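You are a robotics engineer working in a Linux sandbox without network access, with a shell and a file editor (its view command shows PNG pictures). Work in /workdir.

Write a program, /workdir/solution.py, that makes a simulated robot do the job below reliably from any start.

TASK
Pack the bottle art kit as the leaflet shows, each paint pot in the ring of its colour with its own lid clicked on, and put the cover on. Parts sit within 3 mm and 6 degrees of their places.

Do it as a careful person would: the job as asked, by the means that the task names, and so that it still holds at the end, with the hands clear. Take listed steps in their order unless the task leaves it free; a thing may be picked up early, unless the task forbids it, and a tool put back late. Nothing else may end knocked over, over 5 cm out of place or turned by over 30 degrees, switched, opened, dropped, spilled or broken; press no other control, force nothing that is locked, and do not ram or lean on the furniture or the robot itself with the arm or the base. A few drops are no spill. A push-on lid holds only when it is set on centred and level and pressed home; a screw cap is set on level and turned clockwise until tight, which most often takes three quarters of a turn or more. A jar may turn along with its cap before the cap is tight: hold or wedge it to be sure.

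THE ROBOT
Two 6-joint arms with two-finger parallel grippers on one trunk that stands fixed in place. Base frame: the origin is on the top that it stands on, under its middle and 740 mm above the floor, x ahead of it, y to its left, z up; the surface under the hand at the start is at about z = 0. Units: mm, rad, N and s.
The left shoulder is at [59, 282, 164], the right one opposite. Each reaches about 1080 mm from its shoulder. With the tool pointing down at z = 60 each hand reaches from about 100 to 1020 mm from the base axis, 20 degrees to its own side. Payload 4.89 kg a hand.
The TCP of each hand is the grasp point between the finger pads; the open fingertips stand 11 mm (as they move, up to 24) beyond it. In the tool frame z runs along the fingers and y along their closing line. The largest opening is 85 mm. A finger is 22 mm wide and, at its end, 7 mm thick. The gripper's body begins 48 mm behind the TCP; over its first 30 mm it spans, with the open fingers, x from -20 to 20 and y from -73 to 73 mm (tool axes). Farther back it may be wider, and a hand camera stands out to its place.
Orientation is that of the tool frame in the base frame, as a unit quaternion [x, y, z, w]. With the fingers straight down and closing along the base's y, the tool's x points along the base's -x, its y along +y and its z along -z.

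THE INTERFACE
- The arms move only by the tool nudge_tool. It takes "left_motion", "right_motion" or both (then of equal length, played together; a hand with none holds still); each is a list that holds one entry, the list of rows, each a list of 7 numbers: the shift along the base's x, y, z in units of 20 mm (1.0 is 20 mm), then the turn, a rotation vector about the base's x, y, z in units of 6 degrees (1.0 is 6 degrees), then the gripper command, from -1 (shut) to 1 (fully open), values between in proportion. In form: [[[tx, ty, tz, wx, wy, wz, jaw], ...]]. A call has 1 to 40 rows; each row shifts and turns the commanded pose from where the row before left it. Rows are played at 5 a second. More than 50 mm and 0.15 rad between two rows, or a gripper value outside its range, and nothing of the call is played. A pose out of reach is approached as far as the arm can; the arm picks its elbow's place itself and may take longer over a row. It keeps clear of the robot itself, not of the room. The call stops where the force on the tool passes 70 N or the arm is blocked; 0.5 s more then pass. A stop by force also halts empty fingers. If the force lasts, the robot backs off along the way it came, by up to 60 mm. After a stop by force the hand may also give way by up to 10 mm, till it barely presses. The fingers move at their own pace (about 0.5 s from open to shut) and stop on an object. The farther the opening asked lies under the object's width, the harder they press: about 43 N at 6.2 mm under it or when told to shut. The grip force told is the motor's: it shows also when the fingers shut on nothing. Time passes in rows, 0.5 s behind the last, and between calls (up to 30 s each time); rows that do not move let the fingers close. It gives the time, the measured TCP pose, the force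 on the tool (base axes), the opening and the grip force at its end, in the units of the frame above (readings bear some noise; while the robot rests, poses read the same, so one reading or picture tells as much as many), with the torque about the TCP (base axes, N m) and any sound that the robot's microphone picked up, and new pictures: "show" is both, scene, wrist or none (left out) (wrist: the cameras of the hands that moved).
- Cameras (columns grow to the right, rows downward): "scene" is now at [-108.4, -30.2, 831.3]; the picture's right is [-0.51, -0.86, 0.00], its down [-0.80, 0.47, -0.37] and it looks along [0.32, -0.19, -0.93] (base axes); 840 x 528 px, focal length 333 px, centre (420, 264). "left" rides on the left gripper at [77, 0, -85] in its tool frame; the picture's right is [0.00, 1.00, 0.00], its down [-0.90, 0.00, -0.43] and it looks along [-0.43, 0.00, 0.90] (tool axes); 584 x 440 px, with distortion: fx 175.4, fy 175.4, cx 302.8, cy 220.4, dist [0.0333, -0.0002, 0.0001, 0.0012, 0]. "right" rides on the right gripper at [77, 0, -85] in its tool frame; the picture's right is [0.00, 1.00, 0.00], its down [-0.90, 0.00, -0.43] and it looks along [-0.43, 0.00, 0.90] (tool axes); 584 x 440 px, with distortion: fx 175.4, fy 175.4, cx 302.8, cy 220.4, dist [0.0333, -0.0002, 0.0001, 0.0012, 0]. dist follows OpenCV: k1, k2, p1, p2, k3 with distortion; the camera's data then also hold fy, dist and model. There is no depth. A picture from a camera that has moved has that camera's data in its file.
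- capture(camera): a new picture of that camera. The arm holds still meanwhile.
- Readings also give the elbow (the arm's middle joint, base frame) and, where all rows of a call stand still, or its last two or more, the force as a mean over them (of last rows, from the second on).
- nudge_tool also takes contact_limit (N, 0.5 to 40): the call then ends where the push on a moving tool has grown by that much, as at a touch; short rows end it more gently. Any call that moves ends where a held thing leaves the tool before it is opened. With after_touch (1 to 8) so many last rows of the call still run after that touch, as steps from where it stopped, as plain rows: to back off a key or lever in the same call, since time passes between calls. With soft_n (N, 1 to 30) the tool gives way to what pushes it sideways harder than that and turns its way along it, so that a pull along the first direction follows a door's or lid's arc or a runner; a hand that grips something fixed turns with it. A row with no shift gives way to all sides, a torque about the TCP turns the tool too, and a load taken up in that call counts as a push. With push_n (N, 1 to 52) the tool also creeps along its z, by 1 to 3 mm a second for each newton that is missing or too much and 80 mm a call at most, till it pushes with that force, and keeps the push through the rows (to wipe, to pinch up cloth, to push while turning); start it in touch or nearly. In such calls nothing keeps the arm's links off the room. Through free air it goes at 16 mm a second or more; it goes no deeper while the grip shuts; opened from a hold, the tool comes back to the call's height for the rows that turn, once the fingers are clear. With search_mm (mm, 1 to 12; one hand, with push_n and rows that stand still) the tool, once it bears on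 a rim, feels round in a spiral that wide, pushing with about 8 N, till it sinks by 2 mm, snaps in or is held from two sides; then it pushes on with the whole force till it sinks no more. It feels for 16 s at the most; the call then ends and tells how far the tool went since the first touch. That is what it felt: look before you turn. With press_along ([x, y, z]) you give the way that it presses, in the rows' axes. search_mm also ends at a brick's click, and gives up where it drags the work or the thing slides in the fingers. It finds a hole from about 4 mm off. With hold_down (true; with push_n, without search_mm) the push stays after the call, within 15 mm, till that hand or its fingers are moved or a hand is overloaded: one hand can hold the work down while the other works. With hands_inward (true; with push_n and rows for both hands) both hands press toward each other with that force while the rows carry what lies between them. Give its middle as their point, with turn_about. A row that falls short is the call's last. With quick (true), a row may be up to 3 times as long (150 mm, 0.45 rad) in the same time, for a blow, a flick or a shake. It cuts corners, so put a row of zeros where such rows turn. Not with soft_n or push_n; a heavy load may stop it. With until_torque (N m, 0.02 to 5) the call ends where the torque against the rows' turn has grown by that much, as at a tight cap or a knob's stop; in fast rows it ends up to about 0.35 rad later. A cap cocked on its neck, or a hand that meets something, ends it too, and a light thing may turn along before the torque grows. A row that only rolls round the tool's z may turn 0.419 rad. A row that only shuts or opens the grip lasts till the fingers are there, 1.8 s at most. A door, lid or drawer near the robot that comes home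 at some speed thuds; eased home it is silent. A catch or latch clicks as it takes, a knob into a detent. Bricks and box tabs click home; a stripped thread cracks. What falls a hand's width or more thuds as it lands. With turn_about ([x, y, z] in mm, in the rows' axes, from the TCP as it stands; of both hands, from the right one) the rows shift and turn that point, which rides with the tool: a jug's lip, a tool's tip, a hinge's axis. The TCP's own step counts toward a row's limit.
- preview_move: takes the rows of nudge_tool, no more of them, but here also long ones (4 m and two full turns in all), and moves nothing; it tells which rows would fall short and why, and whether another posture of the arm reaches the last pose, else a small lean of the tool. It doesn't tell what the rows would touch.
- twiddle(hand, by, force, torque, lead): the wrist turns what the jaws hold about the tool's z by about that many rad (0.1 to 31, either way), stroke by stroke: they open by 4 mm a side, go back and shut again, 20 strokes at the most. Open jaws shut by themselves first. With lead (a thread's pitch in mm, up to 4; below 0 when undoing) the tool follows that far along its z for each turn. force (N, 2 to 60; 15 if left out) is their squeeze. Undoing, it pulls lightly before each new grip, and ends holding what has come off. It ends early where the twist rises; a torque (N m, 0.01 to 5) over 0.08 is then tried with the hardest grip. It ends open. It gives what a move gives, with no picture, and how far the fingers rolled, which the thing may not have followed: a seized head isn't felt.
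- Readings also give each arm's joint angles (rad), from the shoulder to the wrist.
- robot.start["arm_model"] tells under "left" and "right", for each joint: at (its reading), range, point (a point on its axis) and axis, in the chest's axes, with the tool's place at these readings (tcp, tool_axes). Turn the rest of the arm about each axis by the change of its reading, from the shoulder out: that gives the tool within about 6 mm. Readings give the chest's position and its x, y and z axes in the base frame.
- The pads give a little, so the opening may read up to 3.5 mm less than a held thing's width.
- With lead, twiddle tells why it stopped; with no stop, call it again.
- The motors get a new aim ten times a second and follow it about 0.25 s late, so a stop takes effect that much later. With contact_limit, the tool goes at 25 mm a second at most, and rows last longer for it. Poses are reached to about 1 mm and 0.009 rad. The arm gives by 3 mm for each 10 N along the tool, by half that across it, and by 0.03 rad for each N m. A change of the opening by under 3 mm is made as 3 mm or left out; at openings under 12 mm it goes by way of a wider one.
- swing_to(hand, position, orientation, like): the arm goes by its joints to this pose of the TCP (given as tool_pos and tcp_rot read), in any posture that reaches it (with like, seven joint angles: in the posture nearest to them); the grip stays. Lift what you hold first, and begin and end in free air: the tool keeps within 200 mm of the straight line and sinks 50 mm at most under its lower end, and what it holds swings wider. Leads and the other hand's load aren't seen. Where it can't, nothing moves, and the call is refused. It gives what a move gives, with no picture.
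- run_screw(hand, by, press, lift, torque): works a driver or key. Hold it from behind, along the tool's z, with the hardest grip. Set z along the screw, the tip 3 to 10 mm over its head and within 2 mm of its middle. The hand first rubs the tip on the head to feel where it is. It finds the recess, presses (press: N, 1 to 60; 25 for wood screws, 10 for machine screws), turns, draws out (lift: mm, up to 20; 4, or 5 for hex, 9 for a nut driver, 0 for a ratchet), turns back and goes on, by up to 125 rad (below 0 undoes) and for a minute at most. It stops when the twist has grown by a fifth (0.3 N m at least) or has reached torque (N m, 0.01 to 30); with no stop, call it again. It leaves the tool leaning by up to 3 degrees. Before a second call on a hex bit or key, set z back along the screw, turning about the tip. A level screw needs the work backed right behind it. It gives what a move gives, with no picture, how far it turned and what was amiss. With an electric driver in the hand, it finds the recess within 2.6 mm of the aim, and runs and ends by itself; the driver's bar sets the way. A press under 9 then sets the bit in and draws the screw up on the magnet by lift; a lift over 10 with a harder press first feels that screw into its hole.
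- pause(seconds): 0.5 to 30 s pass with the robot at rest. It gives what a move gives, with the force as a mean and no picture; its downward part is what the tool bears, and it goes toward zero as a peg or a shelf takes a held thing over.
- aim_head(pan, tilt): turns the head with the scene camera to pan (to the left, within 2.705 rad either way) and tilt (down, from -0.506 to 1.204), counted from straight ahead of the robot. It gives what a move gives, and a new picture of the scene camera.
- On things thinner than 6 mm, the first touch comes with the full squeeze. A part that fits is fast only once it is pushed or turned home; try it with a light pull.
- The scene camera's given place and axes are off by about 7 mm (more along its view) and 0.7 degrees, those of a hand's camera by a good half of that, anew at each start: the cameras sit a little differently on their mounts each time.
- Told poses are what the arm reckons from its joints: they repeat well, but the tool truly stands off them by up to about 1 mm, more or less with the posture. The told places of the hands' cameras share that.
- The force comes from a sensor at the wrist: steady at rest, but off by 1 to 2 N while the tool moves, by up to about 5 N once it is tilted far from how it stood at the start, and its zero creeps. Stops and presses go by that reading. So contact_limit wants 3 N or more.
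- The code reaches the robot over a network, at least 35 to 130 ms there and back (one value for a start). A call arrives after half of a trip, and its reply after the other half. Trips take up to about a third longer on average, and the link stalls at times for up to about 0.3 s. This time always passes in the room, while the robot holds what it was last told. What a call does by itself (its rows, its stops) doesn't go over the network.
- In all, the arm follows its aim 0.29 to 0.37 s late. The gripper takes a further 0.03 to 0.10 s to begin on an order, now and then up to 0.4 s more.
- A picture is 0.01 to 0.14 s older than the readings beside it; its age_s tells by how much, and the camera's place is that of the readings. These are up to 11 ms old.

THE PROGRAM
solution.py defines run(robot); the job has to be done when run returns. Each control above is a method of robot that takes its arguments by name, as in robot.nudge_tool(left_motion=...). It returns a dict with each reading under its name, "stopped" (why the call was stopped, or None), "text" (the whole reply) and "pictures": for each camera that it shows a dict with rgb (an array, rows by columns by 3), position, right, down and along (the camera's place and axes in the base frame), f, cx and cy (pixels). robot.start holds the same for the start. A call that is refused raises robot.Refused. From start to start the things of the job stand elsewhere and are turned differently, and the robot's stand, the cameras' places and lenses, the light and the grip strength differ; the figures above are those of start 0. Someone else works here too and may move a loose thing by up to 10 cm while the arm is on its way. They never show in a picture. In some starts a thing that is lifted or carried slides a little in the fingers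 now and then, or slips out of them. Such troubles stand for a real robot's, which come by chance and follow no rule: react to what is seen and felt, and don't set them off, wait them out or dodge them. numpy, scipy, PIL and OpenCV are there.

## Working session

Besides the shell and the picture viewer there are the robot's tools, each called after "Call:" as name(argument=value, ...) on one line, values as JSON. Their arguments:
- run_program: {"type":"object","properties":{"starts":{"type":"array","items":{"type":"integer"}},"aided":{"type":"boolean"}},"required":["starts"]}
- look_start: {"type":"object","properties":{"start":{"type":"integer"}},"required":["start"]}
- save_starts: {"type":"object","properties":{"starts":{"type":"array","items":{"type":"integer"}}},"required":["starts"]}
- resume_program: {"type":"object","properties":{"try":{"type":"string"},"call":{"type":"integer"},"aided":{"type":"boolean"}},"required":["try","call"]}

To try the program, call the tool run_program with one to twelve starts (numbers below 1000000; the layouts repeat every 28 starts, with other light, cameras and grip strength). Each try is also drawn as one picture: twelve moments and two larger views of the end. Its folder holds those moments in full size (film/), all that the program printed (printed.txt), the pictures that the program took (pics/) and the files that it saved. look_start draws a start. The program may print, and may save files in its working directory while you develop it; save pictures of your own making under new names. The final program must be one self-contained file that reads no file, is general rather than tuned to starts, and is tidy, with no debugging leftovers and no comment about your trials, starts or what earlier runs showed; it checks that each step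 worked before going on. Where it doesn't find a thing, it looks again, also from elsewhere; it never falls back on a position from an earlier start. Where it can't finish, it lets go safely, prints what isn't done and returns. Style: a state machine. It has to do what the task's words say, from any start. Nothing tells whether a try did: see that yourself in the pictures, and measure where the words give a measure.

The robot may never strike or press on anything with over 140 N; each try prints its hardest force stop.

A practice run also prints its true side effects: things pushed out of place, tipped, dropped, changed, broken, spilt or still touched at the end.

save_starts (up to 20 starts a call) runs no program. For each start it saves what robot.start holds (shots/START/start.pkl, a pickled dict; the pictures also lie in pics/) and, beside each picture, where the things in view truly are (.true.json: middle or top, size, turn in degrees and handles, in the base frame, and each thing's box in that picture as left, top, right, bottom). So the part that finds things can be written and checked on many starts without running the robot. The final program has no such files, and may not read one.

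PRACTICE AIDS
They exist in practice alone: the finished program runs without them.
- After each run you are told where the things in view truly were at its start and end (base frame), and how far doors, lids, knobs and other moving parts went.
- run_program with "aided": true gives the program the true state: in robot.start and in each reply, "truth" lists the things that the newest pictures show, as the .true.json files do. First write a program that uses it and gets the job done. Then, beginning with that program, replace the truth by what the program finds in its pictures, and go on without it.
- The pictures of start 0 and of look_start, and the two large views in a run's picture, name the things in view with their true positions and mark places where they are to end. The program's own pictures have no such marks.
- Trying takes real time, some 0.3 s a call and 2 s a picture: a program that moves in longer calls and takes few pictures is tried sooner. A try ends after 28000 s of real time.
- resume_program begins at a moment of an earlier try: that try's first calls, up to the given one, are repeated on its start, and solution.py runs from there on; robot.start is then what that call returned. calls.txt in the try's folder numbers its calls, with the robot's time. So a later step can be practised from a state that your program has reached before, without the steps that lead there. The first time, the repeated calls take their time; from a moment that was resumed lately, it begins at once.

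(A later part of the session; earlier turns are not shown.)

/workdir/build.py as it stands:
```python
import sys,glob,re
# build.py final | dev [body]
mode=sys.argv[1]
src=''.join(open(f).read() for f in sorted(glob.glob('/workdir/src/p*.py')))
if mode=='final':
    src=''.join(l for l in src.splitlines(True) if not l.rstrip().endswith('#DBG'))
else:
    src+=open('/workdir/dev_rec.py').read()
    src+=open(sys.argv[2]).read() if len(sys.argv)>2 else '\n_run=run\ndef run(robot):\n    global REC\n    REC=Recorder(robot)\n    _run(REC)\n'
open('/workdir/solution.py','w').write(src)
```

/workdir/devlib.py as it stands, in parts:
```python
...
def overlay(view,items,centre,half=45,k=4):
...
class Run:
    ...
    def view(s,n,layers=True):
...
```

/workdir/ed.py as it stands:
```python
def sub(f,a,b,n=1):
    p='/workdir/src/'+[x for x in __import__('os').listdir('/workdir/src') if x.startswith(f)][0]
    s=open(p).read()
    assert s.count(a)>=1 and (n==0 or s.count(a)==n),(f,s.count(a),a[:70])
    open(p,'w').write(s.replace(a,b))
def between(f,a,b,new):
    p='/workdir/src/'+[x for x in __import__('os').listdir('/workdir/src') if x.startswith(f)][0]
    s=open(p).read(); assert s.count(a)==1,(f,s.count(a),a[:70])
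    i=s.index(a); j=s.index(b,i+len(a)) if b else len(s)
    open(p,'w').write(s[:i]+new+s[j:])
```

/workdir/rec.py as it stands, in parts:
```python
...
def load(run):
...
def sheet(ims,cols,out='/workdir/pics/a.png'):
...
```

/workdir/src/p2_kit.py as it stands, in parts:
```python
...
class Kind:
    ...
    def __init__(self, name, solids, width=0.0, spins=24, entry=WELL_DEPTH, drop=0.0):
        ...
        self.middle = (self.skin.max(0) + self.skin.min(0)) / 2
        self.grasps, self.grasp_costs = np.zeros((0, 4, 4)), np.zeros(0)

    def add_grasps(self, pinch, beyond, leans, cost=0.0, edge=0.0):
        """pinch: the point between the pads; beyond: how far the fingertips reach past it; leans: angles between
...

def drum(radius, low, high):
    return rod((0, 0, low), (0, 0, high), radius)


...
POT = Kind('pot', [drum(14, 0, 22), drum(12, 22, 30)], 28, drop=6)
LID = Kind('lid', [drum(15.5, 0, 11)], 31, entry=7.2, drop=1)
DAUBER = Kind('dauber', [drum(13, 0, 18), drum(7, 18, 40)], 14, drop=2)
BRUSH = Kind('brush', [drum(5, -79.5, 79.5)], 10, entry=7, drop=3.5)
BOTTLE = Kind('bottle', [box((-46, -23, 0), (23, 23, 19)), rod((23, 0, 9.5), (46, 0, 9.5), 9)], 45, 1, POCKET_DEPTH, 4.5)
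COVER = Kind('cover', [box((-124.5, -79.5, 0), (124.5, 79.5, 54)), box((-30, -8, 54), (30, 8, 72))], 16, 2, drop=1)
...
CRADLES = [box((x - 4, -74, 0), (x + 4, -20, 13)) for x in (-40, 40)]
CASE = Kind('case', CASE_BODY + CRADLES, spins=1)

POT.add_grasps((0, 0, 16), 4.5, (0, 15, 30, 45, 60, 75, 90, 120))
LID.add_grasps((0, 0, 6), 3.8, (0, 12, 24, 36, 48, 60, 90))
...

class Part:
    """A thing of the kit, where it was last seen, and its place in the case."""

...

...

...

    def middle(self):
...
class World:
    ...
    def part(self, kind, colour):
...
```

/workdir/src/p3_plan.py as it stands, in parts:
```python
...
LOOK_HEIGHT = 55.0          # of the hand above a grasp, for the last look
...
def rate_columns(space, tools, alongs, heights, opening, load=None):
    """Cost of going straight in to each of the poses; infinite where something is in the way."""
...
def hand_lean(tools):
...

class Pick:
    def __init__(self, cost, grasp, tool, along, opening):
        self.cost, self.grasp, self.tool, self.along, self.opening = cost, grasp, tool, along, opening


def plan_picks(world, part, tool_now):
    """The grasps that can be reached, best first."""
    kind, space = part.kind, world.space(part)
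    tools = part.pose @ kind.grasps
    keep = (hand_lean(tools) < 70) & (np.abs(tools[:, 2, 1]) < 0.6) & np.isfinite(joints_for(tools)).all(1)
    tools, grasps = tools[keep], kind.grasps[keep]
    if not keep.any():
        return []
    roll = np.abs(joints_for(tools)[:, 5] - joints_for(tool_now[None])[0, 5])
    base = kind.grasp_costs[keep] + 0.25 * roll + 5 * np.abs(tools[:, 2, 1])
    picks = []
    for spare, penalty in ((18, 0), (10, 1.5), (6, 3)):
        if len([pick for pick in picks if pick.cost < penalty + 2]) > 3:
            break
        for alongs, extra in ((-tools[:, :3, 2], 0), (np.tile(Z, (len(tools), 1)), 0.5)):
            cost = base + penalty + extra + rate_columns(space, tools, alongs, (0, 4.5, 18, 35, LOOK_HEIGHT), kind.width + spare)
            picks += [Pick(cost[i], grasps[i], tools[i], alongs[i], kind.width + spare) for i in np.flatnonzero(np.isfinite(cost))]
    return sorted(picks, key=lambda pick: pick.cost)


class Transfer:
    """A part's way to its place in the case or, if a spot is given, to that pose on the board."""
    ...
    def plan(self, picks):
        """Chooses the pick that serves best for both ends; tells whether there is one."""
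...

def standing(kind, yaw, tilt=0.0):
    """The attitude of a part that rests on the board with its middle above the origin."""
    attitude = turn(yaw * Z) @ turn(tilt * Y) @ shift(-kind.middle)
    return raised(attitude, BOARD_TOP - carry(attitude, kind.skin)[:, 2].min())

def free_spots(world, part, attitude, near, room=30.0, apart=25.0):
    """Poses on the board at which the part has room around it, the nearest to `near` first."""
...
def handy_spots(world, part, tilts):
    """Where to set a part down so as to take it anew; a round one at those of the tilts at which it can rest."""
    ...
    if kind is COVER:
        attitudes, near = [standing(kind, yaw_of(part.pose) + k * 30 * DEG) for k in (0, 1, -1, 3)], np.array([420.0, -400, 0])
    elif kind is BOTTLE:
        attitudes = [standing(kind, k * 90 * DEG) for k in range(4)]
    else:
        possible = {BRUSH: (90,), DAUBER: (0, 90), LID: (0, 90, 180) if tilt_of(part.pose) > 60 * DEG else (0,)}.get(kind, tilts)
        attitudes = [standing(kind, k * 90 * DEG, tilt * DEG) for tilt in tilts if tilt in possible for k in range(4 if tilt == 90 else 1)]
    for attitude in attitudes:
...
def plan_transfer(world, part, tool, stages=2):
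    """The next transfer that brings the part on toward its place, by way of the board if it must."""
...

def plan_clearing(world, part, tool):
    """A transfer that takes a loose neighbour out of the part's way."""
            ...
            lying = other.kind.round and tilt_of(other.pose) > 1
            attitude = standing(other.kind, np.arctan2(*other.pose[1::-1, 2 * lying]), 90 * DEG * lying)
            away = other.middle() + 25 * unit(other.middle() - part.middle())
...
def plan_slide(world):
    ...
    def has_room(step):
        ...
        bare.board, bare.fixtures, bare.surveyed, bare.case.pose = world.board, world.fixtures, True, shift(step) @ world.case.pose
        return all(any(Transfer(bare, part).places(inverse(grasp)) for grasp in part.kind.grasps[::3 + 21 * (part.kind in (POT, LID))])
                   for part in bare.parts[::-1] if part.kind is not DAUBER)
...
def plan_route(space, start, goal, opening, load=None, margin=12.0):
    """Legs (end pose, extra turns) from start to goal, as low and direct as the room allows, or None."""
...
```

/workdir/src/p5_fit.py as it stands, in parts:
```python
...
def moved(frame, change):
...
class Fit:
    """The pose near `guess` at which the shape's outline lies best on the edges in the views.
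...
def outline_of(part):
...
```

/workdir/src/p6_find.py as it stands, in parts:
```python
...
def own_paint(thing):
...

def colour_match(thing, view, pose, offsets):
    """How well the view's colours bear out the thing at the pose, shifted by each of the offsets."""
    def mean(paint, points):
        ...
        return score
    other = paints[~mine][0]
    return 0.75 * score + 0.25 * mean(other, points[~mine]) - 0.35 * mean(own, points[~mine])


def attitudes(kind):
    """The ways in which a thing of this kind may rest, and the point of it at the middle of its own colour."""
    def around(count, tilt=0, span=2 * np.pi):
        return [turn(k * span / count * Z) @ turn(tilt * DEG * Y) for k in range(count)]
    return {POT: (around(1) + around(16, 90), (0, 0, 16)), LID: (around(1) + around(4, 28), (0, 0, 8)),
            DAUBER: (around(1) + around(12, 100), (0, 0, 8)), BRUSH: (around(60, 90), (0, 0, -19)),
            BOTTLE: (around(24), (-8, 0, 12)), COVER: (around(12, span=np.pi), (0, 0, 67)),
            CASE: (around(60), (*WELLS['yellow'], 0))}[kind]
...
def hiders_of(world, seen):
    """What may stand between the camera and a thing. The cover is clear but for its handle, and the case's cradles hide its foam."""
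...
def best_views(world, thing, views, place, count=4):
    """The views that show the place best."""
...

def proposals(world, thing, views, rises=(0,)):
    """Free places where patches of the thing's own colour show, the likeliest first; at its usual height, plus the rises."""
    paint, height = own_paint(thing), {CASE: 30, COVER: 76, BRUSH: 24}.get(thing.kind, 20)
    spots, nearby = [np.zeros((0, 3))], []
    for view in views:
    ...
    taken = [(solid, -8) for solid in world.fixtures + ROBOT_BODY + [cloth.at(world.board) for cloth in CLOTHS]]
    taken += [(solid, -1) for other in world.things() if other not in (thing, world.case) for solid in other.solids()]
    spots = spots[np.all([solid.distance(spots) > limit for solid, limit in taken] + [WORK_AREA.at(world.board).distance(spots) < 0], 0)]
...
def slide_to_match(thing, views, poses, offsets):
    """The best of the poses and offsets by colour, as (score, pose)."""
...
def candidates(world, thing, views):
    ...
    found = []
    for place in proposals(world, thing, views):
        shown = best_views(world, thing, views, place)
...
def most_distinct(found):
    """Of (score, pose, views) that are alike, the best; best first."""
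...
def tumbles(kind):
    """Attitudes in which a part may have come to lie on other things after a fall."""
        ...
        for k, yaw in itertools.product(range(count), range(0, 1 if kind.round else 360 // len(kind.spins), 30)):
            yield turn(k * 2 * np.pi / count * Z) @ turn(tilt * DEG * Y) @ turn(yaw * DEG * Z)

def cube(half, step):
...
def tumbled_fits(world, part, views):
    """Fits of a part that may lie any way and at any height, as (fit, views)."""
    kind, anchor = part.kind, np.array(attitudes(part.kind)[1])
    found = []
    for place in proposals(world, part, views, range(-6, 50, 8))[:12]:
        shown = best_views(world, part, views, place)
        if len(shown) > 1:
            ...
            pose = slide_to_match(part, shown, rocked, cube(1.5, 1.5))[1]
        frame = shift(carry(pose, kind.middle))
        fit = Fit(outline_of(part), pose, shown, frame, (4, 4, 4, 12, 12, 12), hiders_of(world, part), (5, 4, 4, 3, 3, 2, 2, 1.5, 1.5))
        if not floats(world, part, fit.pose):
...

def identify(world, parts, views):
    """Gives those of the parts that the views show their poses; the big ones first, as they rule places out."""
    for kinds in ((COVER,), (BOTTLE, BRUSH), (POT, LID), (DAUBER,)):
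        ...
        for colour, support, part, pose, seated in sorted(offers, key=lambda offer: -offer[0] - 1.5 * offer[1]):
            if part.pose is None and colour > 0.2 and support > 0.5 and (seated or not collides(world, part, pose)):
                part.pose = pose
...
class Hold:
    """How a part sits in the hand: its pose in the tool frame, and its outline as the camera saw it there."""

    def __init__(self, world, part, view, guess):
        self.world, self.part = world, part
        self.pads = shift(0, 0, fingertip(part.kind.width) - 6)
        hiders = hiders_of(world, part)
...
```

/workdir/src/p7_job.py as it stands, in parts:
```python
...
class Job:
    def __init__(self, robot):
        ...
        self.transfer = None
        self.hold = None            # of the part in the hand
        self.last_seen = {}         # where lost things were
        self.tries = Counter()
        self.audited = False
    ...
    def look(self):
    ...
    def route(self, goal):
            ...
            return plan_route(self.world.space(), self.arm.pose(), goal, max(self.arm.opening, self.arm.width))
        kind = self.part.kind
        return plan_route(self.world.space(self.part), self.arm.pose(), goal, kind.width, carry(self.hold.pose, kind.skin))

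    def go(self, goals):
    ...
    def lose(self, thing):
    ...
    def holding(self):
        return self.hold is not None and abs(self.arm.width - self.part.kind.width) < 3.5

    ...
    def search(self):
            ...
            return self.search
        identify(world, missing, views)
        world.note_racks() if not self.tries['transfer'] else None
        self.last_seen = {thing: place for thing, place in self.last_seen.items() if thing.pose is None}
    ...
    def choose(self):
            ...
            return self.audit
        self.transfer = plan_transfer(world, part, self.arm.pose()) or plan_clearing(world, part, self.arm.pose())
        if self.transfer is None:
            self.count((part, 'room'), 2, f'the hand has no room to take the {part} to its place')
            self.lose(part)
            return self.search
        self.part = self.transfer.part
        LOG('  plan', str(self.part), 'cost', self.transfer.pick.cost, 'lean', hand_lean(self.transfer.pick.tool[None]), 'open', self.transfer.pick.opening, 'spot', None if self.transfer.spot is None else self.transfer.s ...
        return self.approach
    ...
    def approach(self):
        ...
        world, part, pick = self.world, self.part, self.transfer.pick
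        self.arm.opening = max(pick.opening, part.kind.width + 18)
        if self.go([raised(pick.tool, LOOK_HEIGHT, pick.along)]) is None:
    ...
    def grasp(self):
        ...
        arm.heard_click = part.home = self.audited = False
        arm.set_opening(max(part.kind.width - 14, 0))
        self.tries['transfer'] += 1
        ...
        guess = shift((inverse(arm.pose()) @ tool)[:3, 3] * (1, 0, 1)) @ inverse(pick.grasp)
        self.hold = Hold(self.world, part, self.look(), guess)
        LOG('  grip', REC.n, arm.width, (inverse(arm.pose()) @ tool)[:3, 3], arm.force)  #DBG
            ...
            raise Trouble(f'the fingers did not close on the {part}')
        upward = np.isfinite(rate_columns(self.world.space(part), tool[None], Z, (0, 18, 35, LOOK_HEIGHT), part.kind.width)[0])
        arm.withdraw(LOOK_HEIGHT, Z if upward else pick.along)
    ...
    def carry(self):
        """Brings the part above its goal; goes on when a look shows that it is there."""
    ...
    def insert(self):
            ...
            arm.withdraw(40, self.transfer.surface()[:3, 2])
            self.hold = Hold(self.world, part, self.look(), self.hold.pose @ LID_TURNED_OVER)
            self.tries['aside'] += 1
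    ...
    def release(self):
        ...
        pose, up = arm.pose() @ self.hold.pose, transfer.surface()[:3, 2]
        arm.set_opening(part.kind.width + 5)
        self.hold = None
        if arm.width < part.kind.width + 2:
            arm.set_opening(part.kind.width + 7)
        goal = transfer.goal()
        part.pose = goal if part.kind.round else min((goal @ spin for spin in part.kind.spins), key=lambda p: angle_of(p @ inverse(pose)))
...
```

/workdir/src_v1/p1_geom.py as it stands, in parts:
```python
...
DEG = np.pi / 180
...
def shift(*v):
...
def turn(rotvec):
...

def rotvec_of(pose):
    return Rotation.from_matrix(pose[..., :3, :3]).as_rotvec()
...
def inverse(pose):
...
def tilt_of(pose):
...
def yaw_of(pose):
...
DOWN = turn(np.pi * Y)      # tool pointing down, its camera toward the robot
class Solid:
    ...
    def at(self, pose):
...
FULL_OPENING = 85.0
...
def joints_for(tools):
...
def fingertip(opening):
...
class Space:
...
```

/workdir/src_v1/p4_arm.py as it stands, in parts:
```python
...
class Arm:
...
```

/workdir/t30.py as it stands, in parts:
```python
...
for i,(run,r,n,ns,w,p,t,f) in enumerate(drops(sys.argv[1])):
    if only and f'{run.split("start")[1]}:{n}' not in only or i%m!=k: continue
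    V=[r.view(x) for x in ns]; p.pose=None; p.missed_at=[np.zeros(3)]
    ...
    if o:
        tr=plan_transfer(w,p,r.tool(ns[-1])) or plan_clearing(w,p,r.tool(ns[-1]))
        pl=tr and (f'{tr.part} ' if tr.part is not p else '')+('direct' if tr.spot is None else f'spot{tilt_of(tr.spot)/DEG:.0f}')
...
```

```bash
cd /workdir && python3 - <<'E'
from ed import *
between('p2','        self.grasps, self.grasp_costs = np.zeros','def drum(','''        self.grasps = []            # those that serve to put the part in its place
        self.makeshifts = []        # those that only serve to get it out of a tight spot

    def grasps_at(self, pinch, beyond, leans, cost=0.0, edge=0.0, width=None, frames=None):
        """Grasps as (tool pose in the part's frame, width, cost), closing along the y of the frames or else of the spins.

        pinch: the point between the pads; beyond: how far the fingertips reach past it; leans: angles between
        the fingers and the frame's z, the best first; edge: how far the point lies beside the pads' middle.
        """
        width = width or self.width
        frames = [frame @ turn(half * np.pi * Z) for half in (0, 1) for frame in frames or self.spins[:(len(self.spins) + 1) // 2]]
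        return [(shift(pinch) @ frame @ turn(sign * lean * DEG * Y) @ DOWN @ shift(sign * edge, 0, beyond - less - fingertip(width)),
                 width, cost + min(abs(lean - leans[0]), 45) / 6 + 1.6 * less)
                for lean, sign, less, frame in itertools.product(leans, (1, -1), (0, 2.5), frames) if sign > 0 or lean % 180]


''')
between('p2','POT.add_grasps((0, 0, 16)','class Part:','''ANY_LEAN, UPSIDE_DOWN = (0, 15, 30, 45, 60, 75, 90, 120), (180, 165, 150, 135, 120)
POT.grasps = POT.grasps_at((0, 0, 16), 4.5, ANY_LEAN) + POT.grasps_at((0, 0, 10), 4.5, UPSIDE_DOWN, 4)
LID.grasps = (LID.grasps_at((0, 0, 6), 3.8, (0, 12, 24, 36, 48, 60, 90)) + LID.grasps_at((0, 0, 3), 4.5, UPSIDE_DOWN[:3], 4)
              + LID.grasps_at((0, 0, 2), 3, UPSIDE_DOWN[3:], 6, edge=-5))
DAUBER.grasps = DAUBER.grasps_at((0, 0, 30), 7, ANY_LEAN)
BRUSH.grasps = [grasp for along in (-5, -20, 10) for grasp in BRUSH.grasps_at((0, 0, along), 6, (90, 75, 105, 60, 120), along != -5)]
BOTTLE.grasps = BOTTLE.grasps_at((-4, 0, 9.5), 4, (0, 15))
COVER.grasps = COVER.grasps_at((0, 0, 64), 6, (0, 12))

ON_EDGE, ALL_ROUND = [turn(90 * DEG * X), turn(-90 * DEG * X)], range(0, 91, 15)
POT.makeshifts = (POT.grasps_at((0, 0, 27), 4, ANY_LEAN, width=25) + POT.grasps_at((0, 0, 4), 4, UPSIDE_DOWN)
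                  + POT.grasps_at((0, 0, 15), -3, ALL_ROUND, width=30, frames=ON_EDGE))
LID.makeshifts = LID.grasps_at((0, 0, 5.2), -5, ALL_ROUND, width=10.4, frames=ON_EDGE)
DAUBER.makeshifts = DAUBER.grasps_at((0, 0, 35), 3, ANY_LEAN) + DAUBER.grasps_at((0, 0, 9), 3, ANY_LEAN + UPSIDE_DOWN, 3, width=24)
BRUSH.makeshifts = [grasp for along in (-55, -38, 28) for grasp in BRUSH.grasps_at((0, 0, along), 5, (90, 70, 110))]
BOTTLE.makeshifts = [grasp for along in (-4, -20, -38, 10) for grasp in BOTTLE.grasps_at((along, 0, 9.5), 3, (0, 15, 30, 45))
                     + BOTTLE.grasps_at((along, 0, 9.5), -8, (0, 20), width=18, frames=ON_EDGE)]
BOTTLE.makeshifts += BOTTLE.grasps_at((37, 0, 9.5), 5, (0, 20), 3, width=15, frames=[turn(roll * DEG * X) for roll in range(-90, 91, 30)])


''')
between('p3','class Pick:','class Transfer:','''class Pick:
    def __init__(self, cost, grasp, width, tool, along, opening):
        self.cost, self.grasp, self.width, self.tool, self.along, self.opening = cost, grasp, width, tool, along, opening


def plan_picks(world, part, tool_now, choice=None):
    """Of the part's grasps or of the given choice, those that can be reached, best first."""
    space, picks = world.space(part), []
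    grasps, widths, costs = map(np.array, zip(*(choice or part.kind.grasps)))
    tools = part.pose @ grasps
    joints, slant = joints_for(tools), np.abs(tools[:, 2, 1])
    usable = (hand_lean(tools) < 70) & (slant < (0.8 if choice else 0.6)) & np.isfinite(joints).all(1)
    costs = costs + 0.25 * np.abs(joints[:, 5] - joints_for(tool_now[None])[0, 5]) + 5 * slant
    for spare, penalty in ((18, 0), (10, 1.5), (6, 3)):
        if len([pick for pick in picks if pick.cost < penalty + 2]) > 3:
            break
        for width, from_above in itertools.product(np.unique(widths[usable]), (False, True)):
            chosen = np.flatnonzero(usable & (widths == width))
            alongs = np.tile(Z, (len(chosen), 1)) if from_above else -tools[chosen, :3, 2]
            rated = rate_columns(space, tools[chosen], alongs, (0, 4.5, 18, 35, LOOK_HEIGHT), width + spare)
            picks += [Pick(costs[i] + cost + penalty + 0.5 * from_above, grasps[i], width, tools[i], along, width + spare)
                      for i, along, cost in zip(chosen, alongs, rated) if np.isfinite(cost)]
    return sorted(picks, key=lambda pick: pick.cost)


''')
sub('p3','''def plan_clearing(''','''def plan_rescue(world, part, tool):
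    """A transfer that takes a part out of a tight spot by any grasp at all, and sets it down on the board, if need be askew."""
    picks = plan_picks(world, part, tool, part.kind.grasps + part.kind.makeshifts)[:40]
    as_it_lies = [standing(part.kind, turn(yaw * DEG * Z) @ turn(rotvec_of(part.pose))) for yaw in (0, 60, -60)]
    askew = (spot for attitude in as_it_lies for spot in itertools.islice(free_spots(world, part, attitude, 380 * X, 45, 50), 5))
    for spot in itertools.chain(handy_spots(world, part, (0, 90)), askew) if picks else ():
        rescue = Transfer(world, part, spot, 6.0)
        if rescue.plan([pick for pick in picks if pick.cost < picks[0].cost + 4]):
            return rescue
    return None


def plan_clearing(''')
sub('p3','''def standing(kind, yaw, tilt=0.0):
    """The attitude of a part that rests on the board with its middle above the origin."""
    attitude = turn(yaw * Z) @ turn(tilt * Y) @ shift(-kind.middle)
''','''def standing(kind, turned):
    """The attitude of a part, turned that way, that rests on the board with its middle above the origin."""
    attitude = turned @ shift(-kind.middle)
''')
sub('p3',"standing(kind, yaw_of(part.pose) + k * 30 * DEG)","standing(kind, tipped(yaw_of(part.pose) / DEG + 30 * k))")
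sub('p3',"standing(kind, k * 90 * DEG) for","standing(kind, tipped(90 * k)) for")
sub('p3',"standing(kind, k * 90 * DEG, tilt * DEG)","standing(kind, tipped(90 * k, tilt))")
sub('p3',"standing(other.kind, np.arctan2(*other.pose[1::-1, 2 * lying]), 90 * DEG * lying)","standing(other.kind, tipped(np.arctan2(*other.pose[1::-1, 2 * lying]) / DEG, 90 * lying))")
sub('p3',"turn(yaw * DEG * Z) @ turn(rotvec_of(part.pose))","tipped(yaw) @ turn(rotvec_of(part.pose))")
sub('p1','''def rotvec_of(''','''def tipped(yaw, tilt=0.0):
    """Tilted about y and then turned about the vertical, both in degrees."""
    return turn(yaw * DEG * Z) @ turn(tilt * DEG * Y)


def rotvec_of(''')
sub('p3',"for grasp in part.kind.grasps[::3","for grasp, _, _ in part.kind.grasps[::3")
sub('p6',"yield turn(k * 2 * np.pi / count * Z) @ turn(tilt * DEG * Y) @ turn(yaw * DEG * Z)","yield tipped(k * 360 / count, tilt) @ tipped(yaw)")
sub('p6','''    def around(count, tilt=0, span=2 * np.pi):
        return [turn(k * span / count * Z) @ turn(tilt * DEG * Y) for k in range(count)]''','''    def around(count, tilt=0, span=360):
        return [tipped(k * span / count, tilt) for k in range(count)]''')
sub('p6',"span=np.pi)","span=180)")
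sub('p6','''    def __init__(self, world, part, view, guess):
        self.world, self.part = world, part
        self.pads = shift(0, 0, fingertip(part.kind.width) - 6)''','''    def __init__(self, world, part, width, view, guess):
        self.world, self.part, self.width = world, part, width
        self.pads = shift(0, 0, fingertip(width) - 6)''')
sub('p7','''        kind = self.part.kind
        return plan_route(self.world.space(self.part), self.arm.pose(), goal, kind.width, carry(self.hold.pose, kind.skin))
''','''        space, load = self.world.space(self.part), carry(self.hold.pose, self.part.kind.skin)
        sag = 0.3 * max(np.abs(load[:, 0]).max() - 30, 0)           # of the ends of a long part, should it swing between the pads
        routes = (plan_route(space, self.arm.pose(), goal, self.hold.width, load, 12 + share * sag) for share in (1, 0.5, 0)[2 * (sag < 3):])
        return next(filter(None, routes), None)
''')
sub('p7',"abs(self.arm.width - self.part.kind.width) < 3.5","abs(self.arm.width - self.hold.width) < 3.5")
sub('p7',"max(pick.opening, part.kind.width + 18)","pick.width + 18")
sub('p7',"max(part.kind.width - 14, 0)","max(pick.width - 14, 0)")
sub('p7',"Hold(self.world, part, self.look(), guess)","Hold(self.world, part, pick.width, self.look(), guess)")
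sub('p7',"Hold(self.world, part, self.look(), self.hold","Hold(self.world, part, self.hold.width, self.look(), self.hold")
sub('p7',"LOOK_HEIGHT), part.kind.width)[0])","LOOK_HEIGHT), pick.width)[0])")
sub('p7','''        arm.set_opening(part.kind.width + 5)
        self.hold = None
        if arm.width < part.kind.width + 2:
            arm.set_opening(part.kind.width + 7)
''','''        width, self.hold = self.hold.width, None
        arm.set_opening(width + 5)
        if arm.width < width + 2:
            arm.set_opening(width + 7)
''')
sub('p7','''            self.hold = None
            arm.set_opening(max(arm.width, self.part.kind.width) + 5)
''','''            width, self.hold = self.hold.width, None
            arm.set_opening(min(max(arm.width, width) + 5, FULL_OPENING))
''')
sub('p7','''        self.transfer = plan_transfer(world, part, self.arm.pose()) or plan_clearing(world, part, self.arm.pose())
''','''        plans = (plan(world, part, self.arm.pose()) for plan in (plan_transfer, plan_clearing, plan_rescue))
        self.transfer = next(filter(None, plans), None)
''')
sub('p7','''            self.lose(part)
            raise Trouble(f'the fingers met''','''            self.lose(part)
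            self.tries[part, 'met'] += 1
            self.world.refused += [tool] * (self.tries[part, 'met'] > 1)
            raise Trouble(f'the fingers met''')
# dauber on the foam
sub('p6','''def colour_match(thing, view, pose, offsets):''','''def colour_match(thing, view, pose, offsets):''')
sub('p6','''    other = paints[~mine][0]
    return 0.75 * score + 0.25 * mean(other, points[~mine]) - 0.35 * mean(own, points[~mine])
''','''    other = paints[~mine][0]
    score = 0.75 * score + 0.25 * mean(other, points[~mine]) - 0.35 * mean(own, points[~mine])
    if thing.kind is DAUBER and thing.missed_at:        # on the foam its sponge does not stand out, but its handle does
        score = np.maximum(score, 0.75 * (mean(other, points[~mine]) - mean(other, halo) - 0.5 * mean(other, points[mine])))
    return score
''')
sub('p6','''def proposals(world, thing, views, rises=(0,)):
    """Free places where patches of the thing's own colour show, the likeliest first; at its usual height, plus the rises."""
    paint, height = own_paint(thing), {CASE: 30, COVER: 76, BRUSH: 24}.get(thing.kind, 20)
''','''def proposals(world, thing, views, paint, rises=(0,)):
    """Free places where patches of the paint show, the likeliest first; at the thing's usual height plus the rises."""
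    height = {CASE: 30, COVER: 76, BRUSH: 24}.get(thing.kind, 20)
''')
sub('p6',"in proposals(world, thing, views):","in proposals(world, thing, views, own_paint(thing)):")
sub('p6','''    kind, anchor = part.kind, np.array(attitudes(part.kind)[1])
    found = []
    for place in proposals(world, part, views, range(-6, 50, 8))[:12]:
''','''    kind, found = part.kind, []
    paint, anchor = ('wood', 25 * Z) if kind is DAUBER else (own_paint(part), np.array(attitudes(kind)[1]))
    for place in proposals(world, part, views, paint, range(-6, 50, 8))[:30 if kind is DAUBER else 12]:
''')
sub('p6',"    taken += [(solid, -1) for other","    taken += [(cradle.at(world.case.pose), 2) for cradle in CRADLES if paint == 'wood']\n    taken += [(solid, -1) for other")
E
sed -i 's/tr=plan_transfer(w,p,r.tool(ns\[-1\])) or plan_clearing(w,p,r.tool(ns\[-1\]))/t1=time.time(); tr=plan_transfer(w,p,r.tool(ns[-1])) or plan_clearing(w,p,r.tool(ns[-1])); resc=not tr; tr=tr or plan_rescue(w,p,r.tool(ns[-1])); dt=f"{dt:.0f}+{time.time()-t1:.0f}s"+(" RESCUE"*resc)+(f" w{tr.pick.width:.0f} c{tr.pick.cost:.0f}" if tr else "")/; s/f.{dt:.0f}s.,pl/dt,pl/' t30.py
export OMP_NUM_THREADS=1 OPENBLAS_NUM_THREADS=1; (python3 t30.py 027 0 2 > a.txt 2>&1 & python3 t30.py 027 1 2 > b.txt 2>&1; wait); python3 t30.py 025_start49 0 1; sort a.txt b.txt | sed 's/ | wrong 0.00 ....//; s/start//'
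```

```text
start49 290 white bottle tilt 45 -> 44 err 1.1 col 0.97 sup 0.88 | wrong 0.77 0.51 17+4s RESCUE w15 c4 spot44
33 111 blue pot tilt 0 -> 0 err 0.6 col 0.80 sup 0.90 12+1s w28 c0 direct
33 143 green lid tilt 0 -> 0 err 0.9 col 0.90 sup 0.83 5+0s w31 c0 direct
33 182 yellow lid tilt 180 -> 0 err 0.8 col 0.83 sup 0.91 5+0s w31 c0 direct
33 276 blue lid tilt 0 -> 0 err 0.5 col 0.98 sup 0.76 5+0s w31 c0 direct
33 314 black pot tilt 90 -> 91 err 0.6 col 0.88 sup 0.94 | wrong 0.70 0.51 15+2s w28 c18 spot0
33 358 white pot tilt 90 -> 92 err 0.9 col 0.91 sup 0.88 | wrong 0.58 0.48 10+0s w28 c16 direct
33 47 green pot tilt 0 -> 0 err 0.7 col 0.77 sup 0.86 9+1s w28 c0 direct
33 79 yellow pot tilt 0 -> 1 err 0.6 col 0.76 sup 0.83 10+1s w28 c0 direct
41 123 blue pot tilt 180 -> 6 err 2.9 col 0.34 sup 0.56 8+1s w28 c0 direct
41 250 green lid tilt 0 -> 0 err 0.7 col 0.91 sup 0.82 4+1s w31 c0 direct
41 288 yellow lid tilt 0 -> 3 err 0.9 col 0.77 sup 0.82 4+0s w31 c0 direct
41 444 white lid tilt None -> 0 err 36.4 col 0.72 sup 0.89 | wrong 0.72 0.89 7+5s RESCUE None
41 47 green pot tilt 90 -> 92 err 1.2 col 0.84 sup 0.89 7+2s w28 c8 spot0
41 91 yellow pot tilt 36 -> 35 err 0.3 col 0.61 sup 0.77 | wrong 0.31 0.43 8+1s w28 c7 direct
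43 213 black lid tilt None -> 31 err 52.4 col 0.83 sup 0.82 | wrong 0.83 0.82 6+1s w31 c6 direct
43 266 white lid tilt None -> 5 err 57.8 col 0.96 sup 0.74 | wrong 0.96 0.74 7+1s w31 c0 direct
43 324 sponge dauber tilt 0 -> 0 err 0.9 col 0.73 sup 0.86 | wrong 0.51 0.45 22+2s w14 c0 direct
43 356 white bottle tilt 22 -> 22 err 0.7 col 0.95 sup 0.96 | wrong 0.79 0.57 21+0s w45 c1 direct
43 388 purple brush tilt 82 -> 90 err 0.8 col 0.96 sup 0.94 | wrong 0.80 0.80 11+1s w10 c6 direct
43 421 orange brush tilt 135 -> 90 err 1.1 col 0.81 sup 0.76 | wrong 0.74 0.76 9+0s w10 c5 direct
44 171 black pot tilt 0 -> 0 err 0.4 col 0.63 sup 0.86 | wrong 0.39 0.40 13+1s w28 c0 direct
44 203 white pot tilt 0 -> 0 err 1.1 col 0.70 sup 0.78 11+1s w28 c0 direct
44 235 red pot tilt 90 -> 92 err 0.4 col 0.89 sup 0.91 10+3s w28 c9 spot0
44 279 black lid tilt None -> 0 err 74.5 col 0.37 sup 0.80 | wrong 0.37 0.80 3+0s w31 c1 direct
44 337 red lid tilt 109 -> 108 err 0.7 col 0.81 sup 0.76 6+1s w31 c15 spot90
44 404 white bottle tilt 0 -> 0 err 1.5 col 0.82 sup 0.92 | wrong 0.73 0.49 19+2s RESCUE w45 c7 spot0
44 92 green lid tilt 0 -> 5 err 0.4 col 0.90 sup 0.76 6+0s w31 c0 direct
53 152 green lid tilt 180 -> 0 err 0.9 col 0.93 sup 0.73 5+1s w31 c0 direct
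53 244 yellow lid tilt 0 -> 0 err 1.4 col 0.98 sup 0.88 5+1s w31 c0 direct
53 282 blue lid tilt 0 -> 0 err 0.9 col 0.99 sup 0.71 5+0s w31 c0 direct
53 319 black pot tilt 0 -> 0 err 1.1 col 0.57 sup 0.74 | wrong 0.46 0.41 12+1s w28 c0 direct
53 374 red pot tilt 90 -> 90 err 1.6 col 0.90 sup 0.85 6+2s w28 c8 spot0
53 418 black lid tilt None -> 0 err 119.4 col 0.58 sup 0.74 | wrong 0.58 0.74 6+0s w31 c0 direct
53 458 white lid tilt None -> 58 err 74.3 col 0.79 sup 0.75 | wrong 0.79 0.75 6+3s RESCUE None
53 47 green pot tilt 0 -> 0 err 1.5 col 0.71 sup 0.79 | wrong 0.40 0.34 9+1s w28 c0 direct
53 79 yellow pot tilt 142 -> 142 err 1.0 col 0.74 sup 0.70 | wrong 0.50 0.46 7+4s w28 c12 spot90
57 142 yellow lid tilt 0 -> 0 err 0.8 col 0.79 sup 0.81 5+0s w31 c0 direct
57 199 black pot tilt 180 -> 99 err 138.9 col 0.58 sup 0.53 | wrong 0.58 0.53 11+2s w28 c13 spot0
57 328 red pot tilt 0 -> 0 err 0.6 col 0.67 sup 0.89 | wrong 0.39 0.35 11+4s RESCUE w25 c0 spot0
```

```bash
cd /workdir && cat > t37.py <<'E'
from t29 import *
ims=[]
for run,r,n,ns,w,p,t,f in drops('027'):
    if (run[-2:],n) not in (('41',123),('57',199),('53',458)): continue
    V=[r.view(x) for x in ns]; p.pose=None; p.missed_at=[np.zeros(3)]
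    identify(w,[p],V); c=np.array(t['centre'],float) if t else p.middle()
    print(run,n,carry(inverse(w.case.pose),c).round(),[(round(o[0],2),round(o[1],2),round(tilt_of(o[3])/DEG),round(np.linalg.norm(carry(o[3],p.kind.middle)-c)),o[4]) for o in sorted(w.offers,key=lambda o:-o[0]-1.5*o[1])[:6]])
    ims+=[overlay(v,[(outline_of(p),p.pose,hiders_of(w,p))],c,40,3) for v in V]
    if n==458:
        G,W,C=map(np.array,zip(*LID.makeshifts)); T=p.pose@G; ok=(hand_lean(T)<70)
        print(np.c_[hand_lean(T),T[:,2,1],w.space(p).hand_room(T,16.4),w.space(p).hand_room(T,12)][ok][::2].round(1).tolist())
sheet(ims,4)
E
python3 t37.py
```

```text
027_start41 123 [   0. -123.  -17.] [(np.float64(0.57), np.float64(0.42), 169, 302, False), (np.float64(0.34), np.float64(0.56), 6, 3, False), (np.float64(0.61), np.float64(0.36), 47, 304, False), (np.float64(0.6), np.float64(0.36), 49, 304, False), (np.float64(0.58), np.float64(0.36), 49, 303, False), (np.float64(0.6), np.float64(0.35), 49, 303, False)]
027_start53 458 [-65.  32.  17.] [(np.float64(0.79), np.float64(0.75), 58, 0, False), (np.float64(0.79), np.float64(0.75), 59, 0, False), (np.float64(0.79), np.float64(0.75), 59, 0, False), (np.float64(0.79), np.float64(0.74), 59, 0, False), (np.float64(0.53), np.float64(0.69), 27, 38, False), (np.float64(0.65), np.float64(0.48), 36, 1, False)]
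[[63.3, 0.5, -11.3, -11.3], [63.3, -0.5, -9.2, -8.0], [51.6, 0.5, -3.6, -4.7], [51.6, -0.5, -3.6, -4.7], [66.2, -0.5, -3.5, -3.8], [66.2, -0.5, -3.6, -4.8], [66.2, 0.5, -3.5, -3.8], [66.2, 0.5, -3.6, -4.8], [54.3, -0.5, -4.1, -3.0], [54.3, -0.5, -3.4, -2.3], [54.3, 0.5, -4.1, -3.0], [54.3, 0.5, -3.4, -2.3], [43.6, -0.5, -5.2, -4.1], [43.6, -0.5, -4.4, -4.1], [43.6, 0.5, -5.2, -4.1], [43.6, 0.5, -4.4, -4.1], [35.3, -0.5, -4.0, -5.1], [35.3, -0.5, -5.0, -5.4], [35.3, 0.5, -4.0, -5.1], [35.3, 0.5, -5.0, -5.4]]
027_start57 199 [92. 31.  9.] [(np.float64(0.58), np.float64(0.53), 99, 139, False), (np.float64(0.51), np.float64(0.49), 171, 217, False), (np.float64(0.52), np.float64(0.47), 171, 216, False), (np.float64(0.34), np.float64(0.55), 125, 53, False), (np.float64(0.5), np.float64(0.41), 168, 212, False), (np.float64(0.5), np.float64(0.41), 162, 216, False)]
```

View /workdir/pics/a.png

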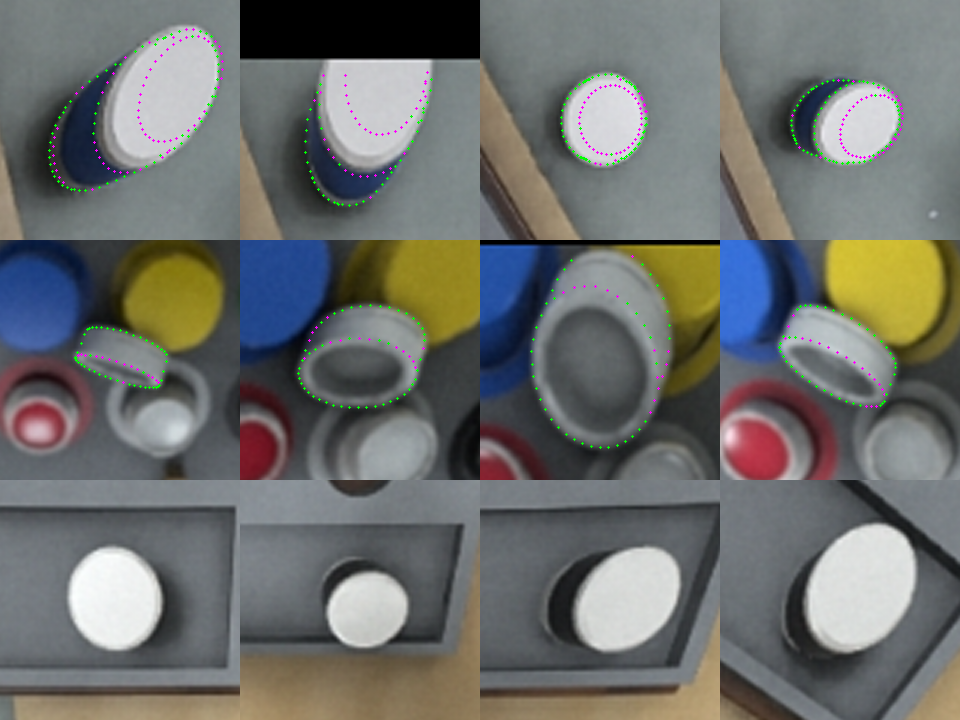

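```bash
cd /workdir && python3 - <<'E'
from ed import *
sub('p6','''    if thing.kind is DAUBER and thing.missed_at:        # on the foam its sponge does not stand out, but its handle does
''','''    if thing.kind in (POT, DAUBER) and thing.missed_at:         # after a fall only a pot's bottom or the dauber's handle may stand out
''')
between('p6','''    kind, found = part.kind, []
    paint, anchor =''','''        frame = shift(carry(pose, kind.middle))
        fit = Fit(outline_of(part), pose, shown, frame, (4, 4, 4, 12''','''    kind, found = part.kind, []
    marks = [(own_paint(part), attitudes(kind)[1])] + {POT: [('white', (0, 0, 0))], DAUBER: [('wood', (0, 0, 25))]}.get(kind, [])
    for paint, anchor in marks:
        for place in proposals(world, part, views, paint, range(-6, 50, 8))[:24 if paint == 'wood' else 12]:
            shown = best_views(world, part, views, place)
            if len(shown) > 1:
                poses = [shift(place) @ attitude @ inverse(shift(anchor)) for attitude in tumbles(kind)]
                matches = [(*slide_to_match(part, shown, [pose], cube(8, 4)), shown) for pose in poses]
                found += sorted(matches, key=lambda match: -match[0])[:8]
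    for _, pose, shown in most_distinct(found)[:16]:
        for angle in np.array((12, 12, 7, 7, 4)) / (1 + (kind is BRUSH)):
            middle = shift(carry(pose, kind.middle))
            rocked = [moved(middle, np.r_[0, 0, 0, angle * DEG * axis]) @ pose for axis in (0 * X, X, -X, Y, -Y, Z, -Z)]
            pose = slide_to_match(part, shown, rocked, cube(1.5, 1.5))[1]
''')
E
export OMP_NUM_THREADS=1 OPENBLAS_NUM_THREADS=1; sed -i "s/    if only and/    if os.environ.get('K') and p.kind.name not in os.environ['K']: continue\n    if only and/" t30.py; (K=pot,dauber python3 t30.py 027 0 2 > a.txt 2>&1 & (K=pot,dauber python3 t30.py 027 1 2; K=pot python3 t30.py 025 0 1) > b.txt 2>&1; wait); sort a.txt b.txt | sed 's/ | wrong 0.00 ....//; s/start//' | cut -c1-100
```

```text
33 111 blue pot tilt 0 -> 0 err 0.6 col 0.80 sup 0.90 22+1s w28 c0 direct
33 124 blue pot tilt 90 -> 91 err 0.8 col 0.92 sup 0.94 14+1s w28 c12 direct
33 257 black pot tilt 180 -> 179 err 1.1 col 0.70 sup 0.67 | wrong 0.50 0.49 21+6s w28 c12 spot90
33 314 black pot tilt 90 -> 91 err 0.6 col 0.88 sup 0.94 | wrong 0.70 0.51 27+2s w28 c18 spot0
33 358 white pot tilt 90 -> 92 err 0.9 col 0.91 sup 0.88 | wrong 0.58 0.48 12+0s w28 c16 direct
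33 47 green pot tilt 0 -> 0 err 0.7 col 0.77 sup 0.86 19+1s w28 c0 direct
33 48 green pot tilt 90 -> 91 err 0.8 col 0.88 sup 0.87 | wrong 0.74 0.32 13+2s w28 c8 spot0
33 79 yellow pot tilt 0 -> 1 err 0.6 col 0.76 sup 0.83 20+1s w28 c0 direct
33 92 yellow pot tilt 0 -> 0 err 0.4 col 0.73 sup 0.85 17+1s w28 c0 direct
41 123 blue pot tilt 180 -> 179 err 0.5 col 0.71 sup 0.77 19+5s w28 c12 spot90
41 47 green pot tilt 0 -> 0 err 0.2 col 0.78 sup 0.87 23+1s w28 c0 direct
41 47 green pot tilt 90 -> 92 err 1.2 col 0.84 sup 0.89 14+2s w28 c8 spot0
41 79 yellow pot tilt 90 -> 91 err 0.3 col 0.90 sup 0.95 22+2s w28 c12 spot0
41 91 yellow pot tilt 36 -> 35 err 0.3 col 0.62 sup 0.79 | wrong 0.32 0.38 18+0s w28 c3 direct
43 324 sponge dauber tilt 0 -> 0 err 0.9 col 0.73 sup 0.86 | wrong 0.51 0.45 28+1s w14 c0 direct
44 171 black pot tilt 0 -> 0 err 0.4 col 0.63 sup 0.86 | wrong -0.07 0.82 23+1s w28 c0 direct
44 203 white pot tilt 0 -> 0 err 1.1 col 0.70 sup 0.78 14+1s w28 c0 direct
44 235 red pot tilt 90 -> 92 err 0.4 col 0.89 sup 0.91 21+2s w28 c9 spot0
44 77 yellow pot tilt 145 -> 145 err 0.8 col 0.70 sup 0.74 | wrong 0.51 0.44 20+4s w28 c12 spot90
53 319 black pot tilt 0 -> 0 err 1.1 col 0.60 sup 0.74 | wrong 0.46 0.41 20+1s w28 c0 direct
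53 374 red pot tilt 90 -> 90 err 1.6 col 0.90 sup 0.85 16+2s w28 c8 spot0
53 47 green pot tilt 0 -> 0 err 1.5 col 0.71 sup 0.79 | wrong 0.39 0.36 20+1s w28 c0 direct
53 62 yellow pot tilt 66 -> 66 err 1.5 col 0.83 sup 0.66 | wrong 0.64 0.37 22+2s w28 c8 spot0
53 79 yellow pot tilt 142 -> 142 err 1.0 col 0.79 sup 0.69 | wrong 0.50 0.46 16+4s w28 c12 spot90
57 199 black pot tilt 180 -> 178 err 1.0 col 0.71 sup 0.77 | wrong 0.58 0.53 21+5s w28 c8 spot90
57 328 red pot tilt 0 -> 0 err 0.6 col 0.67 sup 0.89 | wrong 0.38 0.44 21+4s RESCUE w25 c0 spot0
```

```bash
cd /workdir && python3 - <<'E'
from ed import *
sub('p6','''def identify(world, parts, views):
    """Gives those of the parts that the views show their poses; the big ones first, as they rule places out."""''','''def identify(world, parts, views, least=0.5):
    """Gives those of the parts that the views show with `least` support their poses; big ones first, as they rule places out."""''')
sub('p6',"colour > 0.2 and support > 0.5 and","colour > 0.2 and support > least and")
sub('p7',"        identify(world, missing, views)\n","        identify(world, missing, views, 0.6 if self.tries['search'] == 1 else 0.5)\n")
E
sed -i 's/^FIRSTS=.*/FIRSTS=[12]/; s/_P=0.7/_P=0.85/' b_drop.py && python3 build.py dev b_drop.py
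```

```text
(no output)
```

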